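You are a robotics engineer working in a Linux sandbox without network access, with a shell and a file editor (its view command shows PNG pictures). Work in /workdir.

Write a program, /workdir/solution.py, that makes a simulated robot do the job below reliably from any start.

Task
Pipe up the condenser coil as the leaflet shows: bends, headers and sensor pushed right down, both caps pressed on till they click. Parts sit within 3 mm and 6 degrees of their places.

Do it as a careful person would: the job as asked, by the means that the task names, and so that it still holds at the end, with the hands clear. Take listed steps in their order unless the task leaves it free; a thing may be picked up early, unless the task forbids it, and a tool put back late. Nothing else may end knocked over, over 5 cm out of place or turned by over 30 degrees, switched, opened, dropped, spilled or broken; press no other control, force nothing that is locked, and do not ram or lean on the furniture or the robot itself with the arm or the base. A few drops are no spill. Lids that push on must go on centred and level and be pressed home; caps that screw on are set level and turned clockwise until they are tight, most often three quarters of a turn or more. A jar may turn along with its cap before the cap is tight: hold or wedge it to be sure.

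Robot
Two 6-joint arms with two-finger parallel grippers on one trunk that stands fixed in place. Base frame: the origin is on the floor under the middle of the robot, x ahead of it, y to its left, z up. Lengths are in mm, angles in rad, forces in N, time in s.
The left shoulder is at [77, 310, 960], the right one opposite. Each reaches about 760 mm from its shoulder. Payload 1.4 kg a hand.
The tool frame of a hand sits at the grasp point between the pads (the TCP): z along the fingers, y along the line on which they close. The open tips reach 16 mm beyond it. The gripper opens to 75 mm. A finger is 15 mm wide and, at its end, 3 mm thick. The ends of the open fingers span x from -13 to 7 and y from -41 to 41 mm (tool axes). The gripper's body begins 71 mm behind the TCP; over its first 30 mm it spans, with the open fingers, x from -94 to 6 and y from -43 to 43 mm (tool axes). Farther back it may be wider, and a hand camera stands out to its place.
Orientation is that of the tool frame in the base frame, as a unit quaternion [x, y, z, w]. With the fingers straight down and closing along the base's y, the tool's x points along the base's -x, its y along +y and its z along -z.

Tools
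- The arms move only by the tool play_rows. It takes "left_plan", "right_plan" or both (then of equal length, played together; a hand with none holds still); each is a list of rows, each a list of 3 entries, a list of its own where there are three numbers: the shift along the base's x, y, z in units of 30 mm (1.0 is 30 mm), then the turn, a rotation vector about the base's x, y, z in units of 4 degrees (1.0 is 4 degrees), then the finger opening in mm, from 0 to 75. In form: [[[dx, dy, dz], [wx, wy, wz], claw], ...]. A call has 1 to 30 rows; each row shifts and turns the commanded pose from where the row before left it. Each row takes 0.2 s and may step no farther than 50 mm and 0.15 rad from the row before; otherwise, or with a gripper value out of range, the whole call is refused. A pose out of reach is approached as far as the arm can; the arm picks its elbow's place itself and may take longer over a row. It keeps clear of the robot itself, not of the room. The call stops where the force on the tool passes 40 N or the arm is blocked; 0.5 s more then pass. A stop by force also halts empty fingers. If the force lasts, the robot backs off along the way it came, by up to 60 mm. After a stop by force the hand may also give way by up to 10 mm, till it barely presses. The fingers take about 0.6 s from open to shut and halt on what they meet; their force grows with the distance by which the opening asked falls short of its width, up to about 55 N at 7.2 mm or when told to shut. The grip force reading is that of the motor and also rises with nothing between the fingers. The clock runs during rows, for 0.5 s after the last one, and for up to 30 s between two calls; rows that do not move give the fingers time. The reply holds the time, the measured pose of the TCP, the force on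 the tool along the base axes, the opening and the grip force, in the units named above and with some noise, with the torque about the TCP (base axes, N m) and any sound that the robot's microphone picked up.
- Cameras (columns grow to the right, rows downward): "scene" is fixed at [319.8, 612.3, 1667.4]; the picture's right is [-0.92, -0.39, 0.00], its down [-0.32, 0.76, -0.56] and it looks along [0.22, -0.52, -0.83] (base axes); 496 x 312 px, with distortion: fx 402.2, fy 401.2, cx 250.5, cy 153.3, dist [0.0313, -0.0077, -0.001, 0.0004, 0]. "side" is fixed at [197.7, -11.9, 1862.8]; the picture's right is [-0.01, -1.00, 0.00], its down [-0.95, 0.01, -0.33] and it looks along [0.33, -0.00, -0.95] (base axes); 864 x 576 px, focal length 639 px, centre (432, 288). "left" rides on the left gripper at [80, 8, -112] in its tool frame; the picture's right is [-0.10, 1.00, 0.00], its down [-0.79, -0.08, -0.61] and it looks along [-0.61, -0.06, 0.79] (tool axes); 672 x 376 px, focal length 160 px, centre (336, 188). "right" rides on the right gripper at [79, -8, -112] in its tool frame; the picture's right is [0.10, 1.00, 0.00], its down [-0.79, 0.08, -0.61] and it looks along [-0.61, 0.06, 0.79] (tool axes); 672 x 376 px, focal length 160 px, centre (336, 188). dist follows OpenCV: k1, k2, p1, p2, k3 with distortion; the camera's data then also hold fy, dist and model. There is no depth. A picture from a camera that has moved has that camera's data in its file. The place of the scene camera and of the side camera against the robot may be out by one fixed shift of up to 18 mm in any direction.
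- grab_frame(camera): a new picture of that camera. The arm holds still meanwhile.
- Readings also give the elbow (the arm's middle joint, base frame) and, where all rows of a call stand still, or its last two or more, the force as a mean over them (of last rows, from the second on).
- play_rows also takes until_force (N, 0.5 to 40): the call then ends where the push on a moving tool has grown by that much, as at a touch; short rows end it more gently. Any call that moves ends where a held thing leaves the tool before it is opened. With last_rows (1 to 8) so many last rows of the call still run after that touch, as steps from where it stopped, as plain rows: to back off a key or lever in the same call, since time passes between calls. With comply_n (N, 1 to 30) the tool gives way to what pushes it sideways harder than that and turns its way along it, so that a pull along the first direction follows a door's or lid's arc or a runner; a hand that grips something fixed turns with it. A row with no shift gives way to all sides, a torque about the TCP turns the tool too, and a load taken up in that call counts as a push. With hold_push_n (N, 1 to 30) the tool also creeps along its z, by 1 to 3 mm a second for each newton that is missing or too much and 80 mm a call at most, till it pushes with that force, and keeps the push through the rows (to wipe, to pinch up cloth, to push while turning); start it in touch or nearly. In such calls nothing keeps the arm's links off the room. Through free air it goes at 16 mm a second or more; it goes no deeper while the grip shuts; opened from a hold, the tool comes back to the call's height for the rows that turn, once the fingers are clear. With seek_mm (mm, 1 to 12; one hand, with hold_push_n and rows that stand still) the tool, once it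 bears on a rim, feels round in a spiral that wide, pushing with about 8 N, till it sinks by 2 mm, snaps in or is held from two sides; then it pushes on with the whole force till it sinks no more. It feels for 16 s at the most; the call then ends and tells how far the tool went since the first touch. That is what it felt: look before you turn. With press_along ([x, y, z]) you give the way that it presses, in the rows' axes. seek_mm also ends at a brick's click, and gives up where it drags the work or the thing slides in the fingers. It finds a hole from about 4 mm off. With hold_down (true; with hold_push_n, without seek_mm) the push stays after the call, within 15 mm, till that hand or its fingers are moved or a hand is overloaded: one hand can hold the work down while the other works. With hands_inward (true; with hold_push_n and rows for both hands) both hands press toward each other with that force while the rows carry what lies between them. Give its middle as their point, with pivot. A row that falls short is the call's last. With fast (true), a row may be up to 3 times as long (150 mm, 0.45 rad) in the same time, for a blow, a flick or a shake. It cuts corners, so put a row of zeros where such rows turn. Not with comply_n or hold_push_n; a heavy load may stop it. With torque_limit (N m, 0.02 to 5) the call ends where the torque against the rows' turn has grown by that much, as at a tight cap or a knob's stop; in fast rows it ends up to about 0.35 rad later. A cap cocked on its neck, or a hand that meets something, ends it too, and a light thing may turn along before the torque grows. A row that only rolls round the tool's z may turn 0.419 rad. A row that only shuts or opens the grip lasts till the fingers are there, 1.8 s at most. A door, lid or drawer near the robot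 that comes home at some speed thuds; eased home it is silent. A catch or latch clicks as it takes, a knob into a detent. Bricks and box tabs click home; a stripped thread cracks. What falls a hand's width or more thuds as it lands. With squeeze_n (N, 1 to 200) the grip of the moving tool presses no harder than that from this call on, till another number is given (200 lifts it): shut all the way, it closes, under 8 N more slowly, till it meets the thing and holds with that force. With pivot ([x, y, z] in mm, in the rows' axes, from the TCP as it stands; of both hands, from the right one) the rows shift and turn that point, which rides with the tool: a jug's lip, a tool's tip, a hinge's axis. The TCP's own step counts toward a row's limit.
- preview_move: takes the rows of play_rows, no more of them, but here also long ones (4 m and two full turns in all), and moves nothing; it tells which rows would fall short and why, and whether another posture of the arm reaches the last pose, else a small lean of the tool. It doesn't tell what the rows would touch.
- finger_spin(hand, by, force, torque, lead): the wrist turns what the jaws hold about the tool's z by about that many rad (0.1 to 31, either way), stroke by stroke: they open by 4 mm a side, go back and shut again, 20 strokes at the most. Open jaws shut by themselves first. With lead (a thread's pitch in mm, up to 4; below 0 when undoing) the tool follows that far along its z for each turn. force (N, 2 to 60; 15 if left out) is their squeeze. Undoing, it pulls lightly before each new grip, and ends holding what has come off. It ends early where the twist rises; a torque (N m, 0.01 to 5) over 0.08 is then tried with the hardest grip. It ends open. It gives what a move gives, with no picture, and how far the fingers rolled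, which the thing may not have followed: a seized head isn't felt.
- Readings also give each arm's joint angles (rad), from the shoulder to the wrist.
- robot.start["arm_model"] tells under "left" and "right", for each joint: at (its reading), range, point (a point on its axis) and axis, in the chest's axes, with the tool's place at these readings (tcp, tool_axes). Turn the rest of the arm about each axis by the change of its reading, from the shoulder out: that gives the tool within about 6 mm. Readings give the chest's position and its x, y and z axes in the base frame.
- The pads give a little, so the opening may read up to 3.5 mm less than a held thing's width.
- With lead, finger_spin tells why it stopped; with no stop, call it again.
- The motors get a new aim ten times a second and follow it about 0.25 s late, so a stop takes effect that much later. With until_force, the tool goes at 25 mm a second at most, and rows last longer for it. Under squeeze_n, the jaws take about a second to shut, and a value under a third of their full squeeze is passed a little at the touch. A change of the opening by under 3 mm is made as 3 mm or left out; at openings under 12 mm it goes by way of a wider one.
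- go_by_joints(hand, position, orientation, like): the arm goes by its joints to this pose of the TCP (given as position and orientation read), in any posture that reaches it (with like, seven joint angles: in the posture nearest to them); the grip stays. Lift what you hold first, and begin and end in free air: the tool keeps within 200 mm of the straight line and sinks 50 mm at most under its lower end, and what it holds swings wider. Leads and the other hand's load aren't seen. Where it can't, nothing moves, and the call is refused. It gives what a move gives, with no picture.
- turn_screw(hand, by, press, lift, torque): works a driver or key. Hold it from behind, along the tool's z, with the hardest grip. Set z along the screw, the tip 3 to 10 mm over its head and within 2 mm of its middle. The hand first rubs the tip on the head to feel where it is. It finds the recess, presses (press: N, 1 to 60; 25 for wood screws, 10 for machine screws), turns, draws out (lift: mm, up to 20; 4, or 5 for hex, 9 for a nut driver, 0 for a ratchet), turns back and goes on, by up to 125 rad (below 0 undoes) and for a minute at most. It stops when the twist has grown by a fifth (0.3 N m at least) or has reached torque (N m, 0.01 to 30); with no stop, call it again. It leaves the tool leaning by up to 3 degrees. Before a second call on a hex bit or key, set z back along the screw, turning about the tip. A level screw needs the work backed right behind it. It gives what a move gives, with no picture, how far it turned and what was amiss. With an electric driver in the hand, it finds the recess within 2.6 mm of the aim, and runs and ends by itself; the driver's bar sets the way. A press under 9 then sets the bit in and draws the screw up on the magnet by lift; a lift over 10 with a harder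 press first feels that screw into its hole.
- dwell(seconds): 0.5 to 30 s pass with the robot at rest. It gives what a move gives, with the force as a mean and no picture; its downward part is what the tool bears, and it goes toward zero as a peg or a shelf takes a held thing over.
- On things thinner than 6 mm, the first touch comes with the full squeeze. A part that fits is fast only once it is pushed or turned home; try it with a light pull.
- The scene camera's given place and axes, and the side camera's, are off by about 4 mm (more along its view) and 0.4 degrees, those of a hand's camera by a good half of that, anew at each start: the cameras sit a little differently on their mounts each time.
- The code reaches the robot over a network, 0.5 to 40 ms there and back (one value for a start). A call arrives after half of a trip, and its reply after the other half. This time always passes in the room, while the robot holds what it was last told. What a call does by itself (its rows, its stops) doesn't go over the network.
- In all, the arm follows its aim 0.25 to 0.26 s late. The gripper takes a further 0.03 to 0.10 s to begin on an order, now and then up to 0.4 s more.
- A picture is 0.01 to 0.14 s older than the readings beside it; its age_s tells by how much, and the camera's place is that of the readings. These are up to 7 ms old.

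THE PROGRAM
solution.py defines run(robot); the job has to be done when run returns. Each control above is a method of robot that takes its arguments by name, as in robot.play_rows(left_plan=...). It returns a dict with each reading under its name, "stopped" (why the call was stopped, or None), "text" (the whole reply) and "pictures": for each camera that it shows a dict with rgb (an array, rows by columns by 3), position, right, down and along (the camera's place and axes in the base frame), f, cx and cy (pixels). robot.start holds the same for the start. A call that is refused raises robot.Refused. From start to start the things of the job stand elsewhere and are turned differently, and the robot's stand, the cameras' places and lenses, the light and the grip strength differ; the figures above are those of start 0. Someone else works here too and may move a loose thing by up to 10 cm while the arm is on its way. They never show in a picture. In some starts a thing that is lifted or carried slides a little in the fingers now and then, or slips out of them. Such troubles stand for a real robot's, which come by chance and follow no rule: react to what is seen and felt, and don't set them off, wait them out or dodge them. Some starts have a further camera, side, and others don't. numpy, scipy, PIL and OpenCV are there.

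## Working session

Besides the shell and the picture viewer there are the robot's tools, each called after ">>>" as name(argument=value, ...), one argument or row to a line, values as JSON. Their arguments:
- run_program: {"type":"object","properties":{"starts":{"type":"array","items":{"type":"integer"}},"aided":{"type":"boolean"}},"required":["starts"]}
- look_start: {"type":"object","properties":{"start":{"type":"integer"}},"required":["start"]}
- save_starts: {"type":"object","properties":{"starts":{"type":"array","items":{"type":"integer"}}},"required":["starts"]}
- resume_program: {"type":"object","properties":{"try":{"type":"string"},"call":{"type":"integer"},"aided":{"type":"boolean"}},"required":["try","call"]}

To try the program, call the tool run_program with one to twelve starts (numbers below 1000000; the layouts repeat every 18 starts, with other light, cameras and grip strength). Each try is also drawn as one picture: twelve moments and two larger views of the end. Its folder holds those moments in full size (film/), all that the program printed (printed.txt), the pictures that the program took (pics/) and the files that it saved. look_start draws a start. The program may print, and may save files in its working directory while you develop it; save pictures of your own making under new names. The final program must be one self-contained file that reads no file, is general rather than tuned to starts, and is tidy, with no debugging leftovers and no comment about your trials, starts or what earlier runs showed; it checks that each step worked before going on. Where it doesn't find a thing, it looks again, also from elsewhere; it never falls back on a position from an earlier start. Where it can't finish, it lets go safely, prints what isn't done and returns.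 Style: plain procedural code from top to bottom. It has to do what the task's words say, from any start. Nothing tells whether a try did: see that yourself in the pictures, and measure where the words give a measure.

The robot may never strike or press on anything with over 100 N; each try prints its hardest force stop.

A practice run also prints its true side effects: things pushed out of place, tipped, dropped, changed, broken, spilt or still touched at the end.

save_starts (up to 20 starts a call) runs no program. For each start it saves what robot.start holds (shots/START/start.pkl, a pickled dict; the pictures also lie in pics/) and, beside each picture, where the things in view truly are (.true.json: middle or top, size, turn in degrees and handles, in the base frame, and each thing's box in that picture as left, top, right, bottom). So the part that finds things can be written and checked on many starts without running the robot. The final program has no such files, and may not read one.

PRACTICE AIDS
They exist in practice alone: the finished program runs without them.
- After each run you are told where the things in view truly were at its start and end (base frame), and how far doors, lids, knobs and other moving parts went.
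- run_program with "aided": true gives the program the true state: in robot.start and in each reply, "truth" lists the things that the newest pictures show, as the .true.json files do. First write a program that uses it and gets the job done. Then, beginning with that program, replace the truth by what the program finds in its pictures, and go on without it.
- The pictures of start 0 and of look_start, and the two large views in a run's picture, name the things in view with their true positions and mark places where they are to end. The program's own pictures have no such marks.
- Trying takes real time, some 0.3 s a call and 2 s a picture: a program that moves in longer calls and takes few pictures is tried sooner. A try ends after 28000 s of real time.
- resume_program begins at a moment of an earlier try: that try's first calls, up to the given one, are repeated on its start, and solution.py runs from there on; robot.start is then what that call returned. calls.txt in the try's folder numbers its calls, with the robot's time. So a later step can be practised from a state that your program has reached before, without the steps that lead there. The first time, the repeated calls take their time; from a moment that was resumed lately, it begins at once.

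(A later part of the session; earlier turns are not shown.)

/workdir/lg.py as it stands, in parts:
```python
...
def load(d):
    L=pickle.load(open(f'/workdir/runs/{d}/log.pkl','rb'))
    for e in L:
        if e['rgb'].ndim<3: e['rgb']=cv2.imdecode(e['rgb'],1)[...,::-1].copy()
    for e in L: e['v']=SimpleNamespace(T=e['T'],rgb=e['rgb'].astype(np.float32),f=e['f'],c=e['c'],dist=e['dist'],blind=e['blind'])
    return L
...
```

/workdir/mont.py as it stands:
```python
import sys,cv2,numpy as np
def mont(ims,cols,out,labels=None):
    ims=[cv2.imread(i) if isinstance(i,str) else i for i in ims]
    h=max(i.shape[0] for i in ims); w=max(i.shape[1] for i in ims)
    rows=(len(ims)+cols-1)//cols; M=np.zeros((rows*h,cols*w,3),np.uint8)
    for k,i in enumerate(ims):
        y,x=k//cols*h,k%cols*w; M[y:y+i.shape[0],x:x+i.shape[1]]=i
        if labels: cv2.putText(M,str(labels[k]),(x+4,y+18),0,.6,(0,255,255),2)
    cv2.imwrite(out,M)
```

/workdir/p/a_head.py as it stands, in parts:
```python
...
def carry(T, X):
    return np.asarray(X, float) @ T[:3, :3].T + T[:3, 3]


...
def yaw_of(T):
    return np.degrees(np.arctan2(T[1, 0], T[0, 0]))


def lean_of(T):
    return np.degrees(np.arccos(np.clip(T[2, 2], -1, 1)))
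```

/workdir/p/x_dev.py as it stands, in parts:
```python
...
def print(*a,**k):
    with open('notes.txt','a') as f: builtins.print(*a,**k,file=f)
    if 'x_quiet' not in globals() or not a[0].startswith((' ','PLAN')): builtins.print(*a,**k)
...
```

>>> run_program(
  starts=[111,113,104,128,139,118],
  aided=true,
)

```text
start 111: the program ran to its end; ended at 1643 s after 522 calls; force stops 0; side effects: none; picture: runs/026_start111/film.png
truly, at the start (base frame, mm): copper coil bend middle [482.0, 182.0, 761.0], turned 100.0 degrees; copper coil bend middle [482.0, 87.0, 766.0], turned 3.0 degrees; copper coil bend middle [485.0, 46.0, 766.0], turned 3.0 degrees; copper coil bend middle [487.0, 4.0, 766.0], turned 3.0 degrees; copper coil bend middle [490.0, -38.0, 766.0], turned 3.0 degrees; copper coil bend middle [492.0, -80.0, 766.0], turned 3.0 degrees; copper coil bend middle [495.0, -122.0, 766.0], turned 3.0 degrees; copper coil bend middle [497.0, -164.0, 766.0], turned 3.0 degrees; copper coil bend middle [500.0, -206.0, 766.0], turned 3.0 degrees; copper coil bend middle [502.0, -248.0, 766.0], turned 3.0 degrees; inlet header middle [708.0, 255.0, 793.0], turned -20.0 degrees; outlet header middle [683.0, -265.0, 793.0], turned 9.0 degrees; yellow coil sensor middle [486.0, -394.0, 767.0], turned -92.0 degrees; red header cap middle [561.0, 242.0, 749.0], turned -120.0 degrees; blue header cap middle [765.0, -412.0, 749.0], turned -10.0 degrees
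truly, at the end (base frame, mm): copper coil bend middle [638.0, 134.0, 862.0], turned 150.0 degrees; copper coil bend middle [688.0, 86.0, 862.0], turned 91.0 degrees; copper coil bend middle [622.0, 85.0, 862.0], turned 90.0 degrees; copper coil bend middle [671.0, 19.0, 862.0], turned 30.0 degrees; copper coil bend middle [622.0, -67.0, 862.0], turned -91.0 degrees; copper coil bend middle [655.0, 67.0, 862.0], turned 89.0 degrees; copper coil bend middle [655.0, -86.0, 862.0], turned -91.0 degrees; copper coil bend middle [688.0, -67.0, 862.0], turned -90.0 degrees; copper coil bend middle [638.0, -19.0, 862.0], turned 151.0 degrees; copper coil bend middle [671.0, -134.0, 862.0], turned 30.0 degrees; inlet header middle [688.0, 67.0, 889.0], turned -90.0 degrees; outlet header middle [622.0, -48.0, 889.0], turned 90.0 degrees; yellow coil sensor middle [685.0, -167.0, 862.0], turned -63.0 degrees; red header cap middle [471.0, 268.0, 749.0], turned -180.0 degrees; blue header cap middle [622.0, -48.0, 931.0], turned -20.0 degrees; sensor holder block middle [620.0, -345.0, 747.0], turned -90.0 degrees
done 111111111111011 1642.6

start 113: the program ran to its end; ended at 2296 s after 856 calls; force stops 0; side effects: coil sensor on the floor; picture: runs/026_start113/film.png
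truly, at the start (base frame, mm): copper coil bend middle [471.0, 221.0, 766.0], turned 2.0 degrees; copper coil bend middle [473.0, 179.0, 766.0], turned 2.0 degrees; copper coil bend middle [475.0, 137.0, 766.0], turned 2.0 degrees; copper coil bend middle [476.0, 95.0, 766.0], turned 2.0 degrees; copper coil bend middle [478.0, 54.0, 766.0], turned 2.0 degrees; copper coil bend middle [480.0, 12.0, 766.0], turned 2.0 degrees; copper coil bend middle [482.0, -30.0, 766.0], turned 2.0 degrees; copper coil bend middle [484.0, -72.0, 766.0], turned 2.0 degrees; copper coil bend middle [485.0, -114.0, 766.0], turned 2.0 degrees; copper coil bend middle [487.0, -156.0, 766.0], turned 2.0 degrees; inlet header middle [611.0, 305.0, 793.0], turned 12.0 degrees; outlet header middle [614.0, -259.0, 793.0], turned 2.0 degrees; yellow coil sensor middle [456.0, -242.0, 767.0], turned 98.0 degrees; red header cap middle [782.0, 357.0, 749.0], turned 95.0 degrees; blue header cap middle [770.0, -311.0, 749.0], turned -45.0 degrees
truly, at the end (base frame, mm): copper coil bend middle [671.0, -133.0, 862.0], turned -151.0 degrees; copper coil bend middle [655.0, 67.0, 862.0], turned 90.0 degrees; copper coil bend middle [688.0, 86.0, 862.0], turned 90.0 degrees; copper coil bend middle [622.0, 85.0, 862.0], turned 90.0 degrees; copper coil bend middle [638.0, -19.0, 862.0], turned -30.0 degrees; copper coil bend middle [639.0, 133.0, 862.0], turned -30.0 degrees; copper coil bend middle [671.0, 19.0, 862.0], turned 30.0 degrees; copper coil bend middle [622.0, -67.0, 862.0], turned -90.0 degrees; copper coil bend middle [655.0, -86.0, 862.0], turned -90.0 degrees; copper coil bend middle [688.0, -67.0, 862.0], turned -90.0 degrees; inlet header middle [689.0, 67.0, 889.0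], turned -90.0 degrees; outlet header middle [622.0, -48.0, 889.0], turned 90.0 degrees; red header cap middle [689.0, 67.0, 931.0], turned 52.0 degrees; blue header cap middle [622.0, -48.0, 931.0], turned -70.0 degrees; header holder block middle [605.0, 303.0, 747.0], turned -79.0 degrees; sensor holder block middle [620.0, -345.0, 747.0], turned -90.0 degrees
bend: a move was stopped 960.3 []
sensor: the part does not sit right 1803.5 ['heard: thud', 'heard: thud']
sensor: the part is not found 1896.6 ['heard: thud', 'heard: thud']
sensor: the part is not found 1987.9 ['heard: thud', 'heard: thud']
sensor: the part is not found 2079.6 ['heard: thud', 'heard: thud']
sensor: the part is not found 2169.2 ['heard: thud', 'heard: thud']
sensor: the part is not found 2258.1 ['heard: thud', 'heard: thud']
done 111111111111110 2296.3

start 104: the program ran to its end; ended at 1897 s after 664 calls; force stops 0; side effects: none; picture: runs/026_start104/film.png
truly, at the start (base frame, mm): copper coil bend middle [491.0, 319.0, 766.0], turned -2.0 degrees; copper coil bend middle [489.0, 277.0, 766.0], turned -2.0 degrees; copper coil bend middle [488.0, 235.0, 766.0], turned -2.0 degrees; copper coil bend middle [486.0, 193.0, 766.0], turned -2.0 degrees; copper coil bend middle [484.0, 151.0, 766.0], turned -2.0 degrees; copper coil bend middle [482.0, 110.0, 766.0], turned -2.0 degrees; copper coil bend middle [481.0, 68.0, 766.0], turned -2.0 degrees; copper coil bend middle [479.0, 26.0, 766.0], turned -2.0 degrees; copper coil bend middle [477.0, -16.0, 766.0], turned -2.0 degrees; copper coil bend middle [472.0, -112.0, 761.0], turned 176.0 degrees; inlet header middle [678.0, 357.0, 793.0], turned 7.0 degrees; outlet header middle [679.0, -170.0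, 793.0], turned -6.0 degrees; yellow coil sensor middle [477.0, -313.0, 767.0], turned -86.0 degrees; red header cap middle [797.0, 432.0, 749.0], turned 105.0 degrees; blue header cap middle [786.0, -268.0, 749.0], turned -160.0 degrees; bend holder block middle [483.0, 131.0, 747.0], turned -92.0 degrees
truly, at the end (base frame, mm): copper coil bend middle [638.0, 233.0, 862.0], turned -30.0 degrees; copper coil bend middle [638.0, 81.0, 862.0], turned -30.0 degrees; copper coil bend middle [688.0, 33.0, 862.0], turned 90.0 degrees; copper coil bend middle [688.0, 185.0, 862.0], turned 90.0 degrees; copper coil bend middle [622.0, 186.0, 862.0], turned 90.0 degrees; copper coil bend middle [671.0, 119.0, 862.0], turned 30.0 degrees; copper coil bend middle [671.0, -34.0, 862.0], turned 30.0 degrees; copper coil bend middle [622.0, 33.0, 862.0], turned -89.0 degrees; copper coil bend middle [655.0, 14.0, 862.0], turned -90.0 degrees; copper coil bend middle [655.0, 167.0, 862.0], turned -90.0 degrees; inlet header middle [688.0, 167.0, 889.0], turned 90.0 degrees; outlet header middle [622.0, 52.0, 889.0], turned 90.0 degrees; yellow coil sensor middle [779.0, -190.0, 748.0], turned 167.0 degrees; red header cap middle [688.0, 167.0, 931.0], turned 115.0 degrees; blue header cap middle [622.0, 52.0, 931.0], turned -139.0 degrees; header holder block middle [671.0, -170.0, 747.0], turned -96.0 degrees
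sensor: the part does not sit right 1537.2 ['heard: thud']
sensor: the part is out of reach 1599.3 ['heard: thud']
sensor: the part is out of reach 1662.5 ['heard: thud']
sensor: the part is out of reach 1725.7 ['heard: thud']
sensor: the part is out of reach 1788.7 ['heard: thud']
sensor: the part is out of reach 1855.2 ['heard: thud']
done 111111111111110 1897.1

start 128: the program ran to its end; ended at 1244 s after 419 calls; force stops 0; side effects: none; picture: runs/026_start128/film.png
truly, at the start (base frame, mm): copper coil bend middle [467.0, 172.0, 766.0], turned 3.0 degrees; copper coil bend middle [469.0, 130.0, 766.0], turned 3.0 degrees; copper coil bend middle [471.0, 88.0, 766.0], turned 3.0 degrees; copper coil bend middle [473.0, 46.0, 766.0], turned 3.0 degrees; copper coil bend middle [475.0, 4.0, 766.0], turned 3.0 degrees; copper coil bend middle [477.0, -38.0, 766.0], turned 3.0 degrees; copper coil bend middle [479.0, -80.0, 766.0], turned 3.0 degrees; copper coil bend middle [482.0, -122.0, 766.0], turned 3.0 degrees; copper coil bend middle [484.0, -164.0, 766.0], turned 3.0 degrees; copper coil bend middle [486.0, -206.0, 766.0], turned 3.0 degrees; inlet header middle [666.0, 281.0, 793.0], turned 3.0 degrees; outlet header middle [682.0, -258.0, 793.0], turned 0.0 degrees; yellow coil sensor middle [540.0, -254.0, 767.0], turned -176.0 degrees; red header cap middle [705.0, 344.0, 749.0], turned -115.0 degrees; blue header cap middle [666.0, -418.0, 749.0], turned 157.0 degrees
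truly, at the end (base frame, mm): copper coil bend middle [688.0, 86.0, 862.0], turned 90.0 degrees; copper coil bend middle [655.0, 67.0, 862.0], turned 90.0 degrees; copper coil bend middle [622.0, 85.0, 862.0], turned 90.0 degrees; copper coil bend middle [639.0, -19.0, 862.0], turned -30.0 degrees; copper coil bend middle [638.0, 133.0, 862.0], turned -30.0 degrees; copper coil bend middle [622.0, -67.0, 862.0], turned -90.0 degrees; copper coil bend middle [655.0, -86.0, 862.0], turned -90.0 degrees; copper coil bend middle [688.0, -67.0, 862.0], turned -90.0 degrees; copper coil bend middle [671.0, 19.0, 862.0], turned 30.0 degrees; copper coil bend middle [672.0, -133.0, 862.0], turned 30.0 degrees; inlet header middle [688.0, 67.0, 889.0], turned -90.0 degrees; outlet header middle [622.0, -48.0, 889.0], turned 90.0 degrees; yellow coil sensor middle [685.0, -167.0, 862.0], turned -146.0 degrees; red header cap middle [688.0, 67.0, 931.0], turned -115.0 degrees; blue header cap middle [622.0, -48.0, 931.0], turned -171.0 degrees; sensor holder block middle [620.0, -345.0, 747.0], turned -90.0 degrees
done 111111111111111 1244.3

start 139: the program ran to its end; ended at 1392 s after 470 calls; force stops 0; side effects: none; picture: runs/026_start139/film.png
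truly, at the start (base frame, mm): copper coil bend middle [493.0, 142.0, 766.0], turned -4.0 degrees; copper coil bend middle [490.0, 100.0, 766.0], turned -4.0 degrees; copper coil bend middle [487.0, 58.0, 766.0], turned -4.0 degrees; copper coil bend middle [483.0, 16.0, 766.0], turned -4.0 degrees; copper coil bend middle [480.0, -26.0, 766.0], turned -4.0 degrees; copper coil bend middle [477.0, -68.0, 766.0], turned -4.0 degrees; copper coil bend middle [473.0, -110.0, 766.0], turned -4.0 degrees; copper coil bend middle [470.0, -151.0, 766.0], turned -4.0 degrees; copper coil bend middle [467.0, -193.0, 766.0], turned -4.0 degrees; copper coil bend middle [565.0, -234.0, 761.0], turned -78.0 degrees; inlet header middle [654.0, 249.0, 793.0], turned -15.0 degrees; outlet header middle [656.0, -303.0, 793.0], turned 0.0 degrees; yellow coil sensor middle [560.0, -363.0, 767.0], turned 70.0 degrees; red header cap middle [577.0, 352.0, 749.0], turned 148.0 degrees; blue header cap middle [725.0, -440.0, 749.0], turned 108.0 degrees; bend holder block middle [478.0, -47.0, 747.0], turned -94.0 degrees
truly, at the end (base frame, mm): copper coil bend middle [688.0, 36.0, 862.0], turned 90.0 degrees; copper coil bend middle [655.0, 17.0, 862.0], turned 90.0 degrees; copper coil bend middle [622.0, 35.0, 862.0], turned 90.0 degrees; copper coil bend middle [638.0, -69.0, 862.0], turned -30.0 degrees; copper coil bend middle [638.0, 84.0, 862.0], turned -30.0 degrees; copper coil bend middle [671.0, -184.0, 862.0], turned 30.0 degrees; copper coil bend middle [671.0, -31.0, 862.0], turned 30.0 degrees; copper coil bend middle [622.0, -117.0, 862.0], turned -90.0 degrees; copper coil bend middle [655.0, -136.0, 862.0], turned -90.0 degrees; copper coil bend middle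 [688.0, -117.0, 862.0], turned -90.0 degrees; inlet header middle [688.0, 17.0, 889.0], turned -90.0 degrees; outlet header middle [622.0, -98.0, 889.0], turned 90.0 degrees; yellow coil sensor middle [685.0, -217.0, 862.0], turned 101.0 degrees; red header cap middle [688.0, 17.0, 931.0], turned 74.0 degrees; blue header cap middle [622.0, -98.0, 931.0], turned 93.0 degrees; sensor holder block middle [620.0, -395.0, 747.0], turned -90.0 degrees
done 111111111111111 1392.1

start 118: the program ran to its end; ended at 1769 s after 573 calls; force stops 0; side effects: none; picture: runs/026_start118/film.png
truly, at the start (base frame, mm): copper coil bend middle [506.0, 180.0, 766.0], turned 3.0 degrees; copper coil bend middle [508.0, 138.0, 766.0], turned 3.0 degrees; copper coil bend middle [510.0, 96.0, 766.0], turned 3.0 degrees; copper coil bend middle [512.0, 54.0, 766.0], turned 3.0 degrees; copper coil bend middle [515.0, 12.0, 766.0], turned 3.0 degrees; copper coil bend middle [517.0, -30.0, 766.0], turned 3.0 degrees; copper coil bend middle [519.0, -72.0, 766.0], turned 3.0 degrees; copper coil bend middle [521.0, -114.0, 766.0], turned 3.0 degrees; copper coil bend middle [523.0, -156.0, 766.0], turned 3.0 degrees; copper coil bend middle [525.0, -197.0, 766.0], turned 3.0 degrees; inlet header middle [655.0, 273.0, 793.0], turned -7.0 degrees; outlet header middle [718.0, -252.0, 793.0], turned 2.0 degrees; yellow coil sensor middle [458.0, -277.0, 767.0], turned 98.0 degrees; red header cap middle [516.0, 331.0, 749.0], turned 67.0 degrees; blue header cap middle [562.0, -337.0, 749.0], turned 71.0 degrees
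truly, at the end (base frame, mm): copper coil bend middle [688.0, 86.0, 862.0], turned 91.0 degrees; copper coil bend middle [655.0, 66.0, 862.0], turned 90.0 degrees; copper coil bend middle [622.0, 86.0, 862.0], turned 90.0 degrees; copper coil bend middle [639.0, -19.0, 862.0], turned -30.0 degrees; copper coil bend middle [671.0, -134.0, 862.0], turned 30.0 degrees; copper coil bend middle [639.0, 133.0, 862.0], turned -30.0 degrees; copper coil bend middle [671.0, 19.0, 862.0], turned 30.0 degrees; copper coil bend middle [622.0, -67.0, 862.0], turned -89.0 degrees; copper coil bend middle [655.0, -85.0, 862.0], turned -90.0 degrees; copper coil bend middle [688.0, -67.0, 862.0], turned -90.0 degrees; inlet header middle [688.0, 67.0, 889.0], turned -90.0 degrees; outlet header middle [622.0, -48.0, 889.0], turned 90.0 degrees; yellow coil sensor middle [685.0, -167.0, 862.0], turned 128.0 degrees; red header cap middle [688.0, 67.0, 931.0], turned 39.0 degrees; blue header cap middle [622.0, -48.0, 931.0], turned 102.0 degrees; sensor holder block middle [620.0, -345.0, 747.0], turned -90.0 degrees
done 111111111111111 1769.2
```

```bash
cd /workdir; for s in 113 104; do echo == $s; awk '/PLAN.*sensor/{f=1} f' runs/026_start$s/notes.txt | cut -c1-150 | head -62; done
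```

```text
== 113
PLAN 1708s  sensor right 128 [ 466. -223.  740.] tilt 49 cant 0 16 margin [51. 30.] gap [8. 2.]
    found 0.9 136 [ 3.38 -0.93 -2.47  0.03  0.01  0.01]
    settle [ 1.26 -0.64  0.1 ]
    found 0.9 120 [ 0.47  1.08  0.57 -0.03  0.02 -0.02] [18.52  1.92 15.31]
    settle [-1.15  1.46  1.3 ]
    settle [-2.09  0.36 -0.7 ]
    settle [-0.56 -0.9   0.71]
    found 0.86 108 [ 0.2   1.3   0.44 -0.01 -0.01 -0.01] [-0.71  2.35  0.6 ]
    grip 14.5 16
    held True [ 0.93 -0.18 -0.13] 0.81 80 [ 0.2  -0.12 -0.2   0.79  0.74  0.02] 14.5
    aim [-1.79 -0.45]
    settle [-0.36 -0.24 -1.36]
    held True [ 0.44 -0.56 -0.07] 0.85 86 [ 0.08 -0.04 -0.18  1.14  0.39  0.03] 14.5
    hover [ 0.02 -0.9   7.32] [ 0.02 -0.26] 0.9
    settle [-2.1   0.02 -5.55]
    settle [-0.34 -0.53  1.24]
    held True [ 0.32 -0.11 -0.15] 0.81 82 [ 0.16 -0.01 -0.12  1.17  0.46  0.03] 14.5
    hover [-0.31 -0.91  0.82] [0.03 0.22] 0.96
    sunk [-1.66 -1.5  15.02] [0.26 0.05]
    sunk [-2.77 -0.82  9.02] [0.26 0.05]
    held True [ 0.65  0.44 -0.  ] 0.88 86 [ 0.19 -0.07 -0.1   1.07  0.5   0.01] 14.5
    centred [-2.82 -1.53  0.41] [0.67 0.33] 3.21
    thrust 12 [-4.4  -1.58 -2.79] []
    seen sensor 1 True 0.17 23 [ 0.02 -0.02 -0.9 ] [ 0.26 -0.89]
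    seen sensor 3 True 0.16 46 [ 0.15 -0.11 -3.18] [ 1.39 -1.95]
    seen sensor 1 True 0.28 28 [ 0.09 -0.04 -4.15] [ 1.52 -1.3 ]
    seen sensor 1 True 0.03 2 [ 0.02  0.06 -1.22] [0.15 1.03]
    seen sensor 1 True 0.17 18 [ 0.02 -0.15 -2.01] [ 0.34 -2.51]
sensor: the part does not sit right 1803.5 ['heard: thud', 'heard: thud']
    survey [('sensor', 1)]
sensor: the part is not found 1896.6 ['heard: thud', 'heard: thud']
    survey [('sensor', 1)]
sensor: the part is not found 1987.9 ['heard: thud', 'heard: thud']
    survey [('sensor', 1)]
sensor: the part is not found 2079.6 ['heard: thud', 'heard: thud']
    survey [('sensor', 1)]
sensor: the part is not found 2169.2 ['heard: thud', 'heard: thud']
    survey [('sensor', 1)]
sensor: the part is not found 2258.1 ['heard: thud', 'heard: thud']
    seen bend 3 True 0.89 286 [0.08 0.4  0.77] [-0.21  0.13]
    seen bend 3 True 0.88 122 [0.07 0.18 0.31] [ 1.32 -0.09]
    seen bend 3 True 0.88 150 [-0.11  0.11  1.04] [-1.13  0.41]
    seen bend 3 True 0.81 132 [-0.27 -0.21  1.53] [-0.91  1.16]
    seen bend 3 True 0.78 166 [-0.08 -0.32  1.2 ] [-0.59 -0.  ]
    seen bend 3 True 0.9 325 [-0.22 -0.4   0.85] [-0.08 -0.13]
    seen bend 3 True 0.82 226 [-0.27 -0.4   0.8 ] [0.85 0.  ]
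    seen bend 3 True 0.88 160 [-0.37  0.03  0.6 ] [-0.21 -0.44]
    seen bend 3 True 0.83 137 [ 0.23  0.31 -1.18] [ 2.31 -0.42]
    seen bend 3 True 0.94 191 [ 0.   -0.1  -0.14] [-1.46 -0.48]
    seen inlet header 3 True 0.9 987 [ 0.42 -0.02  0.62] [-0.18 -0.03]
    seen outlet header 3 True 0.84 1191 [ 0.17 -0.03  0.51] [0.04 0.03]
done 111111111111110 2296.3
== 104
PLAN 1444s  sensor right 127 [ 467. -321.  740.] tilt 52 cant 0 16 margin [46. 25.] gap [8. 2.]
    found 0.93 138 [ 4.4  -0.68 -1.09  0.02  0.03 -0.01]
    settle [0.82 0.49 1.68]
    found 0.91 117 [ 0.44  0.92 -0.24 -0.    0.02 -0.02] [21.41  0.25 16.41]
    settle [-0.94 -0.19 -0.96]
    found 0.95 119 [ 0.02  0.13  0.58 -0.    0.   -0.02] [-1.39  0.16  0.11]
    grip 15.0 16
    held True [ 0.83  0.04 -0.07] 0.93 95 [ 0.05  0.54  0.02 -0.77 -0.19 -0.01] 15.0
    aim [-1.52 -0.65]
    settle [-2.09 -1.08 -5.55]
    held True [ 0.51  0.66 -0.09] 0.86 89 [ 0.18  0.5  -0.34 -0.77  0.58 -0.01] 15.0
    hover [-2.49  0.09  3.42] [1.4  0.38] 2.49
    settle [ 0.06 -0.09 -1.5 ]
    held True [ 0.52 -0.26  0.01] 0.88 85 [ 0.06  0.5  -0.16 -0.82  0.17  0.01] 15.0
    hover [ 0.42  0.   -1.49] [-0.26 -0.11] 0.42
    sunk [ 2.11 -1.02 23.49] [-1.2  -0.28]
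    sunk [ 5.21  0.72 22.93] [-2.2  -0.72]
    wiggled [ -4.97 -16.2    7.74] [2.43 1.61]
    held True [ 0.1  -0.55  0.07] 0.87 80 [ 0.3   0.41  0.08 -0.92  0.88 -0.02] 15.0
    centred [ 0.93 -2.46  5.68] [0.48 0.88] 2.63
    held True [-0.06 -0.82  0.05] 0.88 88 [ 0.23  0.38  0.28 -0.97  0.48 -0.01] 15.0
    pushed [ 1.45 -1.93  0.31] [-0.61 -0.04]
    thrust 12 [-2.89 -4.28 -2.23] []
    seen sensor 1 True 0.19 25 [ 0.18 -0.21  0.79] [ 2.45 -2.96]
    seen sensor 3 True 0.13 41 [-0.11  0.14 -2.66] [-2.93 -0.85]
    seen sensor 1 True 0.17 17 [-0.09  0.24  0.69] [-1.16  2.52]
    seen sensor 1 True 0.13 14 [-0.06  0.03 -2.6 ] [-1.49  0.41]
    seen sensor 1 True 0.24 24 [-0.01 -0.05 -3.33] [-0.71 -1.69]
sensor: the part does not sit right 1537.2 ['heard: thud']
    survey [] sen 0.61 0.62 90
sensor: the part is out of reach 1599.3 ['heard: thud']
    survey [] sen 0.61 0.67 90
sensor: the part is out of reach 1662.5 ['heard: thud']
    survey [] sen 0.59 0.62 90
sensor: the part is out of reach 1725.7 ['heard: thud']
    survey [] sen 0.62 0.64 90
sensor: the part is out of reach 1788.7 ['heard: thud']
    survey [] sen 0.61 0.61 89
sensor: the part is out of reach 1855.2 ['heard: thud']
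    lack 14.0
    seen bend 3 True 0.92 291 [ 0.02 -0.17  0.62] [ 0.68 -1.26]
    seen bend 3 True 0.81 68 [ 0.03 -0.08 -0.45] [ 1.89 -2.72]
    seen bend 3 True 0.83 110 [-0.05  0.55  0.96] [-0.35  1.53]
    seen bend 3 True 0.76 74 [-0.16 -0.27  0.83] [ 0.45 -1.41]
    seen bend 3 True 0.9 226 [-0.5 -0.3  0.8] [ 0.38 -0.26]
    seen bend 3 True 0.6 154 [ 0.31 -0.1   0.47] [ 0.74 -1.04]
    seen bend 3 True 0.86 242 [-0.18 -0.37  0.64] [-0.5   1.52]
    seen bend 3 True 0.72 123 [-0.33 -0.03  0.6 ] [-0.86 -0.29]
    seen bend 3 True 0.66 93 [ 0.46 -0.02 -0.33] [ 2.48 -1.54]
    seen bend 3 True 0.44 25 [ 0.09 -0.04  0.91] [ 0.01 -1.1 ]
    seen bend 1 True 0.8 4 [-0.05 -0.06  0.47] [-0.31 -0.4 ]
    seen bend 1 True 0.56 14 [0.11 0.06 0.54] [ 0.18 -0.21]
    seen bend 1 True 0.4 8 [-0.08 -0.03 -0.72] [-0.49 -0.17]
    seen inlet header 3 True 0.82 1010 [0.42 0.41 0.8 ] [-0.87 -0.05]
    seen outlet header 3 True 0.75 832 [-0.25 -0.25  0.52] [-0.19  0.07]
    lack 4.0
done 111111111111110 1897.1
```

```bash
cd /workdir; grep "PLAN.*red cap" runs/026_start111/notes.txt; cat > t37.py <<'E'
from lg import *
KEY={'bend':'coil bend','inlet header':'inlet','outlet header':'outlet','red cap':'red','blue cap':'blue','sensor':'yellow'}
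MID={'bend':21.4,'inlet header':48,'outlet header':48,'red cap':9,'blue cap':9,'sensor':27}
def tr(e,off=0):
    c=carry(e['Tp'],[0,0,MID[e['kind']]]); t=[a for a in (e['truth'] or []) if KEY[e['kind']] in a['name'] and 'holder' not in a['name']]
    if not t: return None,None
    t=min(t,key=lambda a:np.linalg.norm(np.array(a['centre'])+off-c)); return c-off-t['centre'],t
def offset(L):
    D=[tr(e,0)[0] for e in L if e['tag']=='free' and e['kind']=='bend' and tr(e,0)[0] is not None]
    o=np.median(D,0); D=[tr(e,o)[0]+o for e in L if e['tag']=='free' and e['kind']=='bend' and tr(e,o)[0] is not None]
    D=np.array(D); return D[np.linalg.norm(D-np.median(D,0),axis=1)<3].mean(0)
if __name__=='__main__':
  for d in sys.argv[1:]:
    L=load(d); off=offset(L); print('==',d,off,yaw_of(L[0]['coil'])); G=[]; g=[]
    for e in L:
        if e['tag']=='pre':
            if g: G.append(g); g=[]
            last=e
        if e['tag']=='held' and e['Tp'][2,3]>830:
            err,t=tr(e,off)
            if t is None: continue
            s=(e['Tp']-e['T'])[:3,3]*[1,1,0]; s/=np.linalg.norm(s); g.append((e['kind'],e['time'],err@s,err@[-s[1],s[0],0],err[2],t['tilt'],lean_of(e['Tp']),last))
    G.append(g)
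    for g in G:
        if not g: continue
        A=np.array([x[2:7] for x in g]); pe=tr(g[0][7],off)[0]
        print('%-13s %4d n%2d'%(g[0][0],g[0][1],len(g)),'along %5.1f aside %5.1f z %5.1f tilt true %.1f est %.1f'%tuple(A.mean(0)),'sd',A.std(0)[:3],'pre err',pe)
E
python3 t37.py 026_start113 026_start104 026_start111 026_start128 026_start139 026_start118
```

```text
PLAN 1080s VIA [400. -60.] red cap left 120 [551. 243. 741.] tilt 34 cant 0 22 margin [68. 32.] gap [4. 4.]
PLAN 1148s VIA [520. 420.] red cap left 126 [400. -56. 740.] tilt 32 cant 0 22 margin [65. 29.] gap [4. 4.]
PLAN 1210s VIA [400. 390.] red cap left 135 [519. 419. 740.] tilt 14 cant 0 22 margin [29. 42.] gap [4. 4.]
PLAN 1264s VIA [490. 300.] red cap left 141 [398. 389. 740.] tilt 44 cant 0 22 margin [60. 60.] gap [4. 4.]
PLAN 1321s VIA [400. 270.] red cap left 144 [487. 300. 740.] tilt 22 cant 0 22 margin [52. 61.] gap [4. 4.]
PLAN 1378s VIA [460. 270.] red cap left 140 [398. 270. 740.] tilt 24 cant 0 22 margin [76. 22.] gap [4. 4.]
== 026_start113 [11.59 18.93  0.79] -0.22063240853769367
bend           104 n 7 along   1.6 aside   0.0 z   0.1 tilt true 0.9 est 0.7 sd [0.44 0.21 0.34] pre err [-0.75  0.05 -0.15]
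bend           203 n 7 along   2.4 aside  -0.4 z   0.1 tilt true 1.9 est 0.5 sd [0.73 0.35 0.52] pre err [-0.29  1.59 -0.46]
bend           300 n 4 along   1.7 aside  -0.2 z   0.1 tilt true 0.5 est 0.5 sd [0.49 0.28 0.43] pre err [-0.62 -0.13 -0.47]
bend           371 n 4 along   1.4 aside  -0.2 z  -0.4 tilt true 1.0 est 0.7 sd [0.35 0.3  0.08] pre err [-0.23  2.25 -0.31]
bend           444 n 4 along   1.0 aside   0.5 z  -0.2 tilt true 0.8 est 0.8 sd [0.09 0.22 0.23] pre err [0.25 0.43 0.34]
bend           519 n 4 along   1.6 aside   0.3 z  -1.2 tilt true 1.2 est 0.9 sd [0.2  0.25 0.21] pre err [-1.16  2.39 -0.36]
bend           595 n13 along   4.3 aside  -0.2 z  -1.7 tilt true 0.9 est 0.6 sd [0.5  0.28 1.27] pre err [ 3.93 -0.21 -1.24]
bend           780 n 6 along   4.4 aside   0.0 z  -0.2 tilt true 2.3 est 0.6 sd [0.78 0.34 1.46] pre err [ 3.72  0.95 -1.18]
bend           876 n 5 along   2.1 aside  -0.5 z  -0.3 tilt true 0.8 est 0.9 sd [0.27 0.23 0.22] pre err [ 1.2  -0.35 -0.99]
bend          1129 n 7 along   3.5 aside   0.4 z  -1.2 tilt true 1.0 est 0.7 sd [0.34 0.32 0.29] pre err [-1.18  4.5  -1.74]
inlet header  1310 n 4 along  -0.7 aside  -0.5 z  -0.3 tilt true 1.2 est 1.5 sd [0.29 0.41 0.37] pre err [-0.39 -0.13 -0.79]
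outlet header 1463 n 4 along  -0.9 aside   0.4 z  -0.3 tilt true 0.5 est 0.7 sd [0.41 0.15 0.25] pre err [-1.14  0.56 -0.55]
red cap       1547 n 5 along  -1.8 aside  -0.1 z  -0.4 tilt true 2.4 est 0.6 sd [0.21 0.34 0.24] pre err [-1.38 -1.57 -0.57]
blue cap      1658 n 4 along  -0.2 aside   0.1 z  -0.7 tilt true 1.5 est 0.9 sd [0.31 0.52 0.35] pre err [ 0.27 -0.42 -0.16]
sensor        1744 n 4 along   5.0 aside   0.2 z  -1.0 tilt true 1.2 est 0.5 sd [0.24 0.18 0.28] pre err [ 2.34  1.98 -1.96]
== 026_start104 [-8.55 -7.43  0.71] -0.2594520751336795
bend           110 n 4 along   1.8 aside  -0.5 z  -0.2 tilt true 1.0 est 0.6 sd [0.71 0.19 0.37] pre err [-0.06  0.27  0.36]
bend           186 n 5 along   1.0 aside  -0.4 z   0.1 tilt true 0.8 est 0.9 sd [0.61 0.45 0.52] pre err [ 0.06 -0.58 -0.16]
bend           265 n 4 along   2.2 aside  -0.1 z  -0.6 tilt true 1.0 est 1.2 sd [0.42 0.4  0.22] pre err [ 0.69 -0.24 -0.66]
bend           337 n 4 along   1.6 aside  -0.4 z  -0.0 tilt true 0.8 est 0.9 sd [0.49 0.36 0.21] pre err [-1.33  1.74 -0.74]
bend           412 n 5 along   1.2 aside  -0.1 z  -0.7 tilt true 0.6 est 0.6 sd [0.26 0.33 0.45] pre err [-0.62 -1.67  0.18]
bend           485 n 5 along   1.0 aside   0.1 z  -0.3 tilt true 1.0 est 0.7 sd [0.26 0.25 0.19] pre err [-0.64  1.92 -0.26]
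bend           564 n 4 along   1.8 aside  -0.2 z  -1.2 tilt true 0.8 est 0.6 sd [0.41 0.3  0.23] pre err [ 2.43  0.88 -1.79]
bend           634 n13 along   4.1 aside  -0.3 z   0.5 tilt true 1.1 est 0.9 sd [1.04 0.6  2.12] pre err [ 3.76  1.72 -1.35]
bend           789 n 4 along   2.5 aside  -0.5 z  -1.3 tilt true 0.8 est 0.8 sd [0.24 0.41 0.21] pre err [ 2.16  1.09 -1.52]
bend           861 n 4 along   1.5 aside   0.3 z  -0.8 tilt true 1.0 est 0.4 sd [0.18 0.37 0.26] pre err [ 0.62  2.15 -1.06]
inlet header  1055 n 4 along  -0.5 aside  -0.1 z   0.0 tilt true 0.8 est 1.0 sd [0.55 0.25 0.04] pre err [ 1.04 -0.91  0.13]
outlet header 1205 n 4 along   3.0 aside  -0.7 z   0.7 tilt true 2.2 est 1.2 sd [1.78 1.82 1.4 ] pre err [-3.7  -0.13 -0.92]
red cap       1292 n 5 along   1.7 aside  -0.4 z  -1.1 tilt true 1.8 est 1.5 sd [0.26 0.25 0.23] pre err [ 3.01  0.62 -0.97]
blue cap      1386 n 4 along   1.0 aside   0.9 z  -0.5 tilt true 1.0 est 0.6 sd [0.25 0.24 0.51] pre err [ 0.36 -1.92 -0.5 ]
sensor        1471 n 5 along   5.2 aside   0.7 z  -0.7 tilt true 1.2 est 0.8 sd [0.39 0.26 0.38] pre err [ 3.39  0.21 -1.74]
== 026_start111 [-9.2   0.74  0.99] 0.12381021320906928
bend           105 n 5 along  -0.0 aside   0.1 z   0.0 tilt true 0.4 est 0.6 sd [0.37 0.29 0.42] pre err [ 1.72 -0.13 -1.43]
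bend           184 n 4 along   0.5 aside   0.3 z  -0.0 tilt true 1.0 est 0.7 sd [0.66 0.19 0.37] pre err [ 0.91  0.45 -0.88]
bend           265 n 4 along   0.1 aside  -0.2 z  -0.1 tilt true 0.5 est 0.9 sd [0.49 0.33 0.28] pre err [ 1.55 -2.36 -0.52]
bend           339 n 4 along   0.8 aside  -0.2 z  -0.4 tilt true 0.2 est 0.9 sd [0.25 0.18 0.2 ] pre err [ 0.3   0.12 -0.24]
bend           409 n 4 along   1.1 aside  -0.3 z  -0.5 tilt true 0.5 est 0.2 sd [0.19 0.26 0.14] pre err [ 2.65 -1.5  -0.83]
bend           483 n 4 along   1.1 aside  -0.5 z  -0.5 tilt true 0.8 est 0.9 sd [0.3  0.15 0.2 ] pre err [ 0.43  0.37 -0.03]
bend           565 n 4 along   2.3 aside  -0.5 z  -0.7 tilt true 1.0 est 0.8 sd [0.35 0.08 0.44] pre err [ 2.44 -0.76 -3.34]
bend           634 n 4 along   2.7 aside   0.4 z  -0.2 tilt true 1.0 est 1.3 sd [0.64 0.24 0.16] pre err [ 3.36  0.04 -1.23]
bend           755 n 4 along   1.5 aside  -0.5 z  -0.8 tilt true 0.2 est 0.6 sd [0.2  0.25 0.22] pre err [-0.08 -7.51 -3.14]
bend           823 n 4 along   1.1 aside  -0.0 z  -0.6 tilt true 1.5 est 1.0 sd [0.33 0.23 0.21] pre err [ 1.   -0.54 -1.05]
inlet header   915 n 4 along  -1.2 aside  -0.4 z  -0.6 tilt true 0.2 est 0.3 sd [0.24 0.21 0.2 ] pre err [ 0.17  2.26 -1.43]
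outlet header 1047 n 4 along  -0.9 aside   0.1 z  -0.5 tilt true 1.0 est 1.1 sd [0.11 0.25 0.21] pre err [-0.81  0.29 -1.06]
blue cap      1477 n 4 along  -2.2 aside  -1.0 z  -0.5 tilt true 1.2 est 0.9 sd [0.35 0.3  0.45] pre err [-0.44  1.22 -0.13]
sensor        1559 n 5 along   1.9 aside  -0.2 z  -0.8 tilt true 1.8 est 0.5 sd [0.34 0.19 0.4 ] pre err [ 2.45  0.33 -2.01]
== 026_start128 [13.72  3.08  0.88] 0.12157127487407822
bend           106 n 4 along   1.4 aside   0.3 z  -0.1 tilt true 0.8 est 0.7 sd [0.7  0.27 0.19] pre err [-0.15 -2.18 -1.14]
bend           178 n 4 along   1.6 aside   0.0 z  -0.3 tilt true 1.0 est 0.9 sd [0.7  0.28 0.26] pre err [-1.65  2.79  0.1 ]
bend           251 n 4 along   0.6 aside  -0.2 z  -0.2 tilt true 0.5 est 0.7 sd [0.2  0.34 0.33] pre err [-0.25 -1.68 -0.72]
bend           321 n 4 along   1.0 aside   0.2 z  -0.6 tilt true 0.2 est 0.6 sd [0.37 0.27 0.1 ] pre err [-1.7   1.83 -0.26]
bend           399 n 4 along   1.1 aside  -0.4 z  -0.5 tilt true 0.5 est 0.3 sd [0.41 0.32 0.47] pre err [ 0.25 -1.28  0.5 ]
bend           475 n 4 along   1.1 aside  -0.4 z  -0.5 tilt true 1.2 est 1.1 sd [0.39 0.4  0.24] pre err [-1.89  1.48 -0.01]
bend           549 n 4 along   1.6 aside  -0.6 z  -5.6 tilt true 2.0 est 0.6 sd [0.75 0.08 4.58] pre err [ 2.2  -0.61 -1.34]
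bend           626 n 6 along   3.7 aside   0.0 z  -0.2 tilt true 1.0 est 1.3 sd [0.4  0.11 0.43] pre err [ 2.95  0.   -1.05]
bend           700 n 5 along   2.9 aside   0.0 z  -0.7 tilt true 0.6 est 1.1 sd [0.26 0.18 0.27] pre err [ 3.11  0.92 -1.63]
bend           773 n 4 along   3.5 aside   0.0 z  -0.7 tilt true 1.0 est 1.1 sd [0.41 0.21 0.31] pre err [ 3.04 -0.14 -1.8 ]
inlet header   846 n 4 along  -0.8 aside  -0.5 z  -0.3 tilt true 1.0 est 0.5 sd [0.26 0.27 0.5 ] pre err [-0.61 -0.29 -0.11]
outlet header  925 n 4 along  -0.9 aside   0.4 z  -0.1 tilt true 0.5 est 0.9 sd [0.31 0.27 0.32] pre err [-0.16  0.69 -0.44]
red cap        999 n 4 along   0.7 aside  -0.3 z  -0.5 tilt true 1.2 est 0.9 sd [0.25 0.22 0.11] pre err [ 0.45  0.26 -0.47]
blue cap      1084 n 4 along  -0.8 aside  -0.0 z  -0.5 tilt true 0.8 est 0.9 sd [0.23 0.11 0.36] pre err [-0.02  1.08 -0.48]
sensor        1157 n 5 along   2.5 aside  -0.4 z  -1.0 tilt true 1.6 est 1.0 sd [0.25 0.17 0.2 ] pre err [ 1.79 -0.6  -1.3 ]
== 026_start139 [-6.26 -7.11  0.97] 0.20278910031996492
bend           107 n 5 along   1.1 aside  -0.2 z  -0.1 tilt true 1.0 est 0.8 sd [0.26 0.1  0.52] pre err [-2.98 -4.28 -0.7 ]
bend           174 n 4 along   1.6 aside  -0.1 z  -0.8 tilt true 0.8 est 0.7 sd [0.36 0.23 0.28] pre err [ 0.78  0.01 -1.12]
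bend           249 n 4 along   1.6 aside  -0.1 z  -0.3 tilt true 0.8 est 0.4 sd [0.48 0.25 0.26] pre err [-1.89 -3.71 -0.41]
bend           328 n 8 along   1.6 aside  -0.2 z  -0.9 tilt true 4.0 est 0.9 sd [0.55 0.33 0.32] pre err [ 1.78 -2.23 -0.05]
bend           456 n 4 along   0.4 aside  -0.3 z  -0.8 tilt true 0.8 est 1.2 sd [0.15 0.26 0.27] pre err [-1.86 -2.43  0.23]
bend           531 n 5 along  -0.1 aside  -0.5 z  -1.3 tilt true 1.4 est 1.1 sd [0.3  0.35 2.16] pre err [ 1.23 -0.68 -0.55]
bend           612 n 5 along   4.0 aside  -0.8 z  -1.7 tilt true 0.8 est 1.0 sd [0.24 0.24 0.12] pre err [ 3.95 -0.96 -1.98]
bend           693 n 5 along   2.3 aside  -0.0 z  -0.7 tilt true 0.4 est 0.6 sd [0.09 0.18 0.23] pre err [ 1.7  -0.73 -2.82]
bend           769 n 4 along   3.3 aside  -0.6 z  -0.5 tilt true 0.5 est 0.7 sd [0.22 0.14 0.35] pre err [ 3.39  0.18 -0.39]
bend           838 n 4 along   2.7 aside  -0.3 z   0.2 tilt true 0.2 est 0.7 sd [0.3  0.47 2.18] pre err [ 1.99  0.69 -2.59]
inlet header   923 n 5 along  -0.9 aside  -0.3 z  -0.3 tilt true 0.4 est 0.4 sd [0.29 0.18 0.26] pre err [-1.14  0.71  0.23]
outlet header 1025 n 4 along  -0.8 aside   0.2 z  -0.1 tilt true 1.5 est 1.5 sd [0.56 0.29 0.33] pre err [ 0.76 -0.97 -0.59]
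red cap       1107 n 4 along  -0.1 aside  -0.8 z  -0.3 tilt true 1.5 est 1.1 sd [0.26 0.09 0.64] pre err [-2.58  0.18 -0.8 ]
blue cap      1201 n 5 along  -2.1 aside  -0.1 z  -0.2 tilt true 0.8 est 0.7 sd [0.37 0.29 0.16] pre err [ 0.51 -0.3  -0.71]
sensor        1294 n 6 along   2.5 aside  -0.4 z  -1.1 tilt true 1.0 est 0.4 sd [0.4  0.23 0.34] pre err [ 2.66 -0.28 -1.73]
== 026_start118 [-7.3  -8.98  0.93] 0.37702018581633906
bend           107 n 4 along   0.6 aside   0.2 z   0.1 tilt true 1.0 est 0.7 sd [0.16 0.22 0.5 ] pre err [-1.41 -3.56 -0.6 ]
bend           187 n 4 along   2.4 aside  -0.2 z  -0.2 tilt true 1.0 est 0.9 sd [0.08 0.42 0.34] pre err [-0.21  0.63 -0.49]
bend           275 n 5 along   0.3 aside  -0.0 z  -0.4 tilt true 0.4 est 0.5 sd [0.18 0.2  0.28] pre err [-0.11 -2.09 -0.22]
bend           363 n 4 along   1.3 aside  -0.2 z  -0.4 tilt true 0.8 est 0.8 sd [0.3  0.43 0.28] pre err [ 0.71 -0.23 -0.35]
bend           443 n 4 along  -0.2 aside  -0.4 z  -0.3 tilt true 0.8 est 0.6 sd [0.43 0.26 0.13] pre err [ 0.35 -1.31 -0.15]
bend           528 n 5 along   2.0 aside  -0.4 z  -0.8 tilt true 0.8 est 0.3 sd [0.31 0.28 0.07] pre err [1.14 0.01 0.1 ]
bend           617 n 9 along   2.2 aside  -1.0 z  -6.3 tilt true 0.7 est 0.7 sd [0.35 0.24 3.65] pre err [ 3.56 -1.55 -2.57]
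bend           729 n 5 along   2.6 aside   0.3 z  -0.9 tilt true 1.0 est 1.0 sd [0.16 0.28 0.19] pre err [ 3.52 -2.42 -1.72]
bend           814 n 9 along   3.6 aside  -0.6 z  -0.4 tilt true 1.2 est 1.3 sd [0.3  0.22 1.24] pre err [ 3.16 -2.2  -1.46]
bend           944 n29 along   5.4 aside  -0.3 z  -1.5 tilt true 1.2 est 1.0 sd [0.55 0.37 0.36] pre err [ 3.73  0.64 -2.4 ]
inlet header  1310 n 4 along  -1.1 aside  -0.8 z  -0.1 tilt true 0.8 est 0.8 sd [0.25 0.41 0.11] pre err [-1.35 -0.16 -0.69]
outlet header 1393 n 5 along   1.5 aside  -0.5 z  -0.7 tilt true 1.4 est 0.8 sd [0.3  0.18 0.43] pre err [0.37 0.43 0.02]
red cap       1480 n 7 along  -1.0 aside  -0.7 z  -0.5 tilt true 1.0 est 0.6 sd [0.3  0.26 0.23] pre err [-0.69 -0.64 -3.81]
blue cap      1608 n 4 along  -1.4 aside  -0.5 z  -0.2 tilt true 1.2 est 1.0 sd [0.18 0.47 0.33] pre err [ 0.56 -0.71 -0.35]
sensor        1684 n 4 along   4.9 aside  -0.6 z  -1.4 tilt true 1.2 est 0.6 sd [0.27 0.38 0.41] pre err [ 4.62 -1.27 -2.31]
```

```bash
cd /workdir; ls; ls p; wc -l p/*.py; cat mk.sh
```

```text
__pycache__
coil0.json
crop.py
dev0.py
ed.py
kin0.py
ld.py
lg.py
mk.sh
mock.py
mont.py
notes.txt
p
p_old5
pics
pl.py
plot.py
runs
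shots
shp.py
solution.py
src
start0
t1.py
t10.py
t11.py
t12.py
t13.py
t14.py
t15.py
t16.py
t17.py
t18.py
t19.py
t2.py
t20.py
t21.py
t22.py
t23.py
t24.py
t25.py
t26.py
t27.py
t28.py
t29.py
t3.py
t30.py
t31.py
t32.py
t33.py
t34.py
t35.py
t36.py
t37.py
t4.py
t5.py
t6.py
t7.py
t8.py
t9.py
v
a_head.py
b_shapes.py
c_vision.py
d_arm.py
e_move.py
f_survey.py
g_grasp.py
h_work.py
i_rake.py
k_job.py
x1.py
x2.py
x3.py
x4.py
x5.py
x6.py
x7.py
x8.py
x_dev.py
x_lib.py
   76 p/a_head.py
   89 p/b_shapes.py
  178 p/c_vision.py
  213 p/d_arm.py
  144 p/e_move.py
  173 p/f_survey.py
  143 p/g_grasp.py
  285 p/h_work.py
  105 p/i_rake.py
  119 p/k_job.py
  112 p/x1.py
   21 p/x2.py
   52 p/x3.py
   58 p/x4.py
   21 p/x5.py
   65 p/x6.py
   10 p/x7.py
   16 p/x8.py
   19 p/x_dev.py
   25 p/x_lib.py
 1924 total
#!/bin/sh
cd /workdir/p && cat [a-w]_*.py "$@" > ../solution.py && python3 -m py_compile ../solution.py
```

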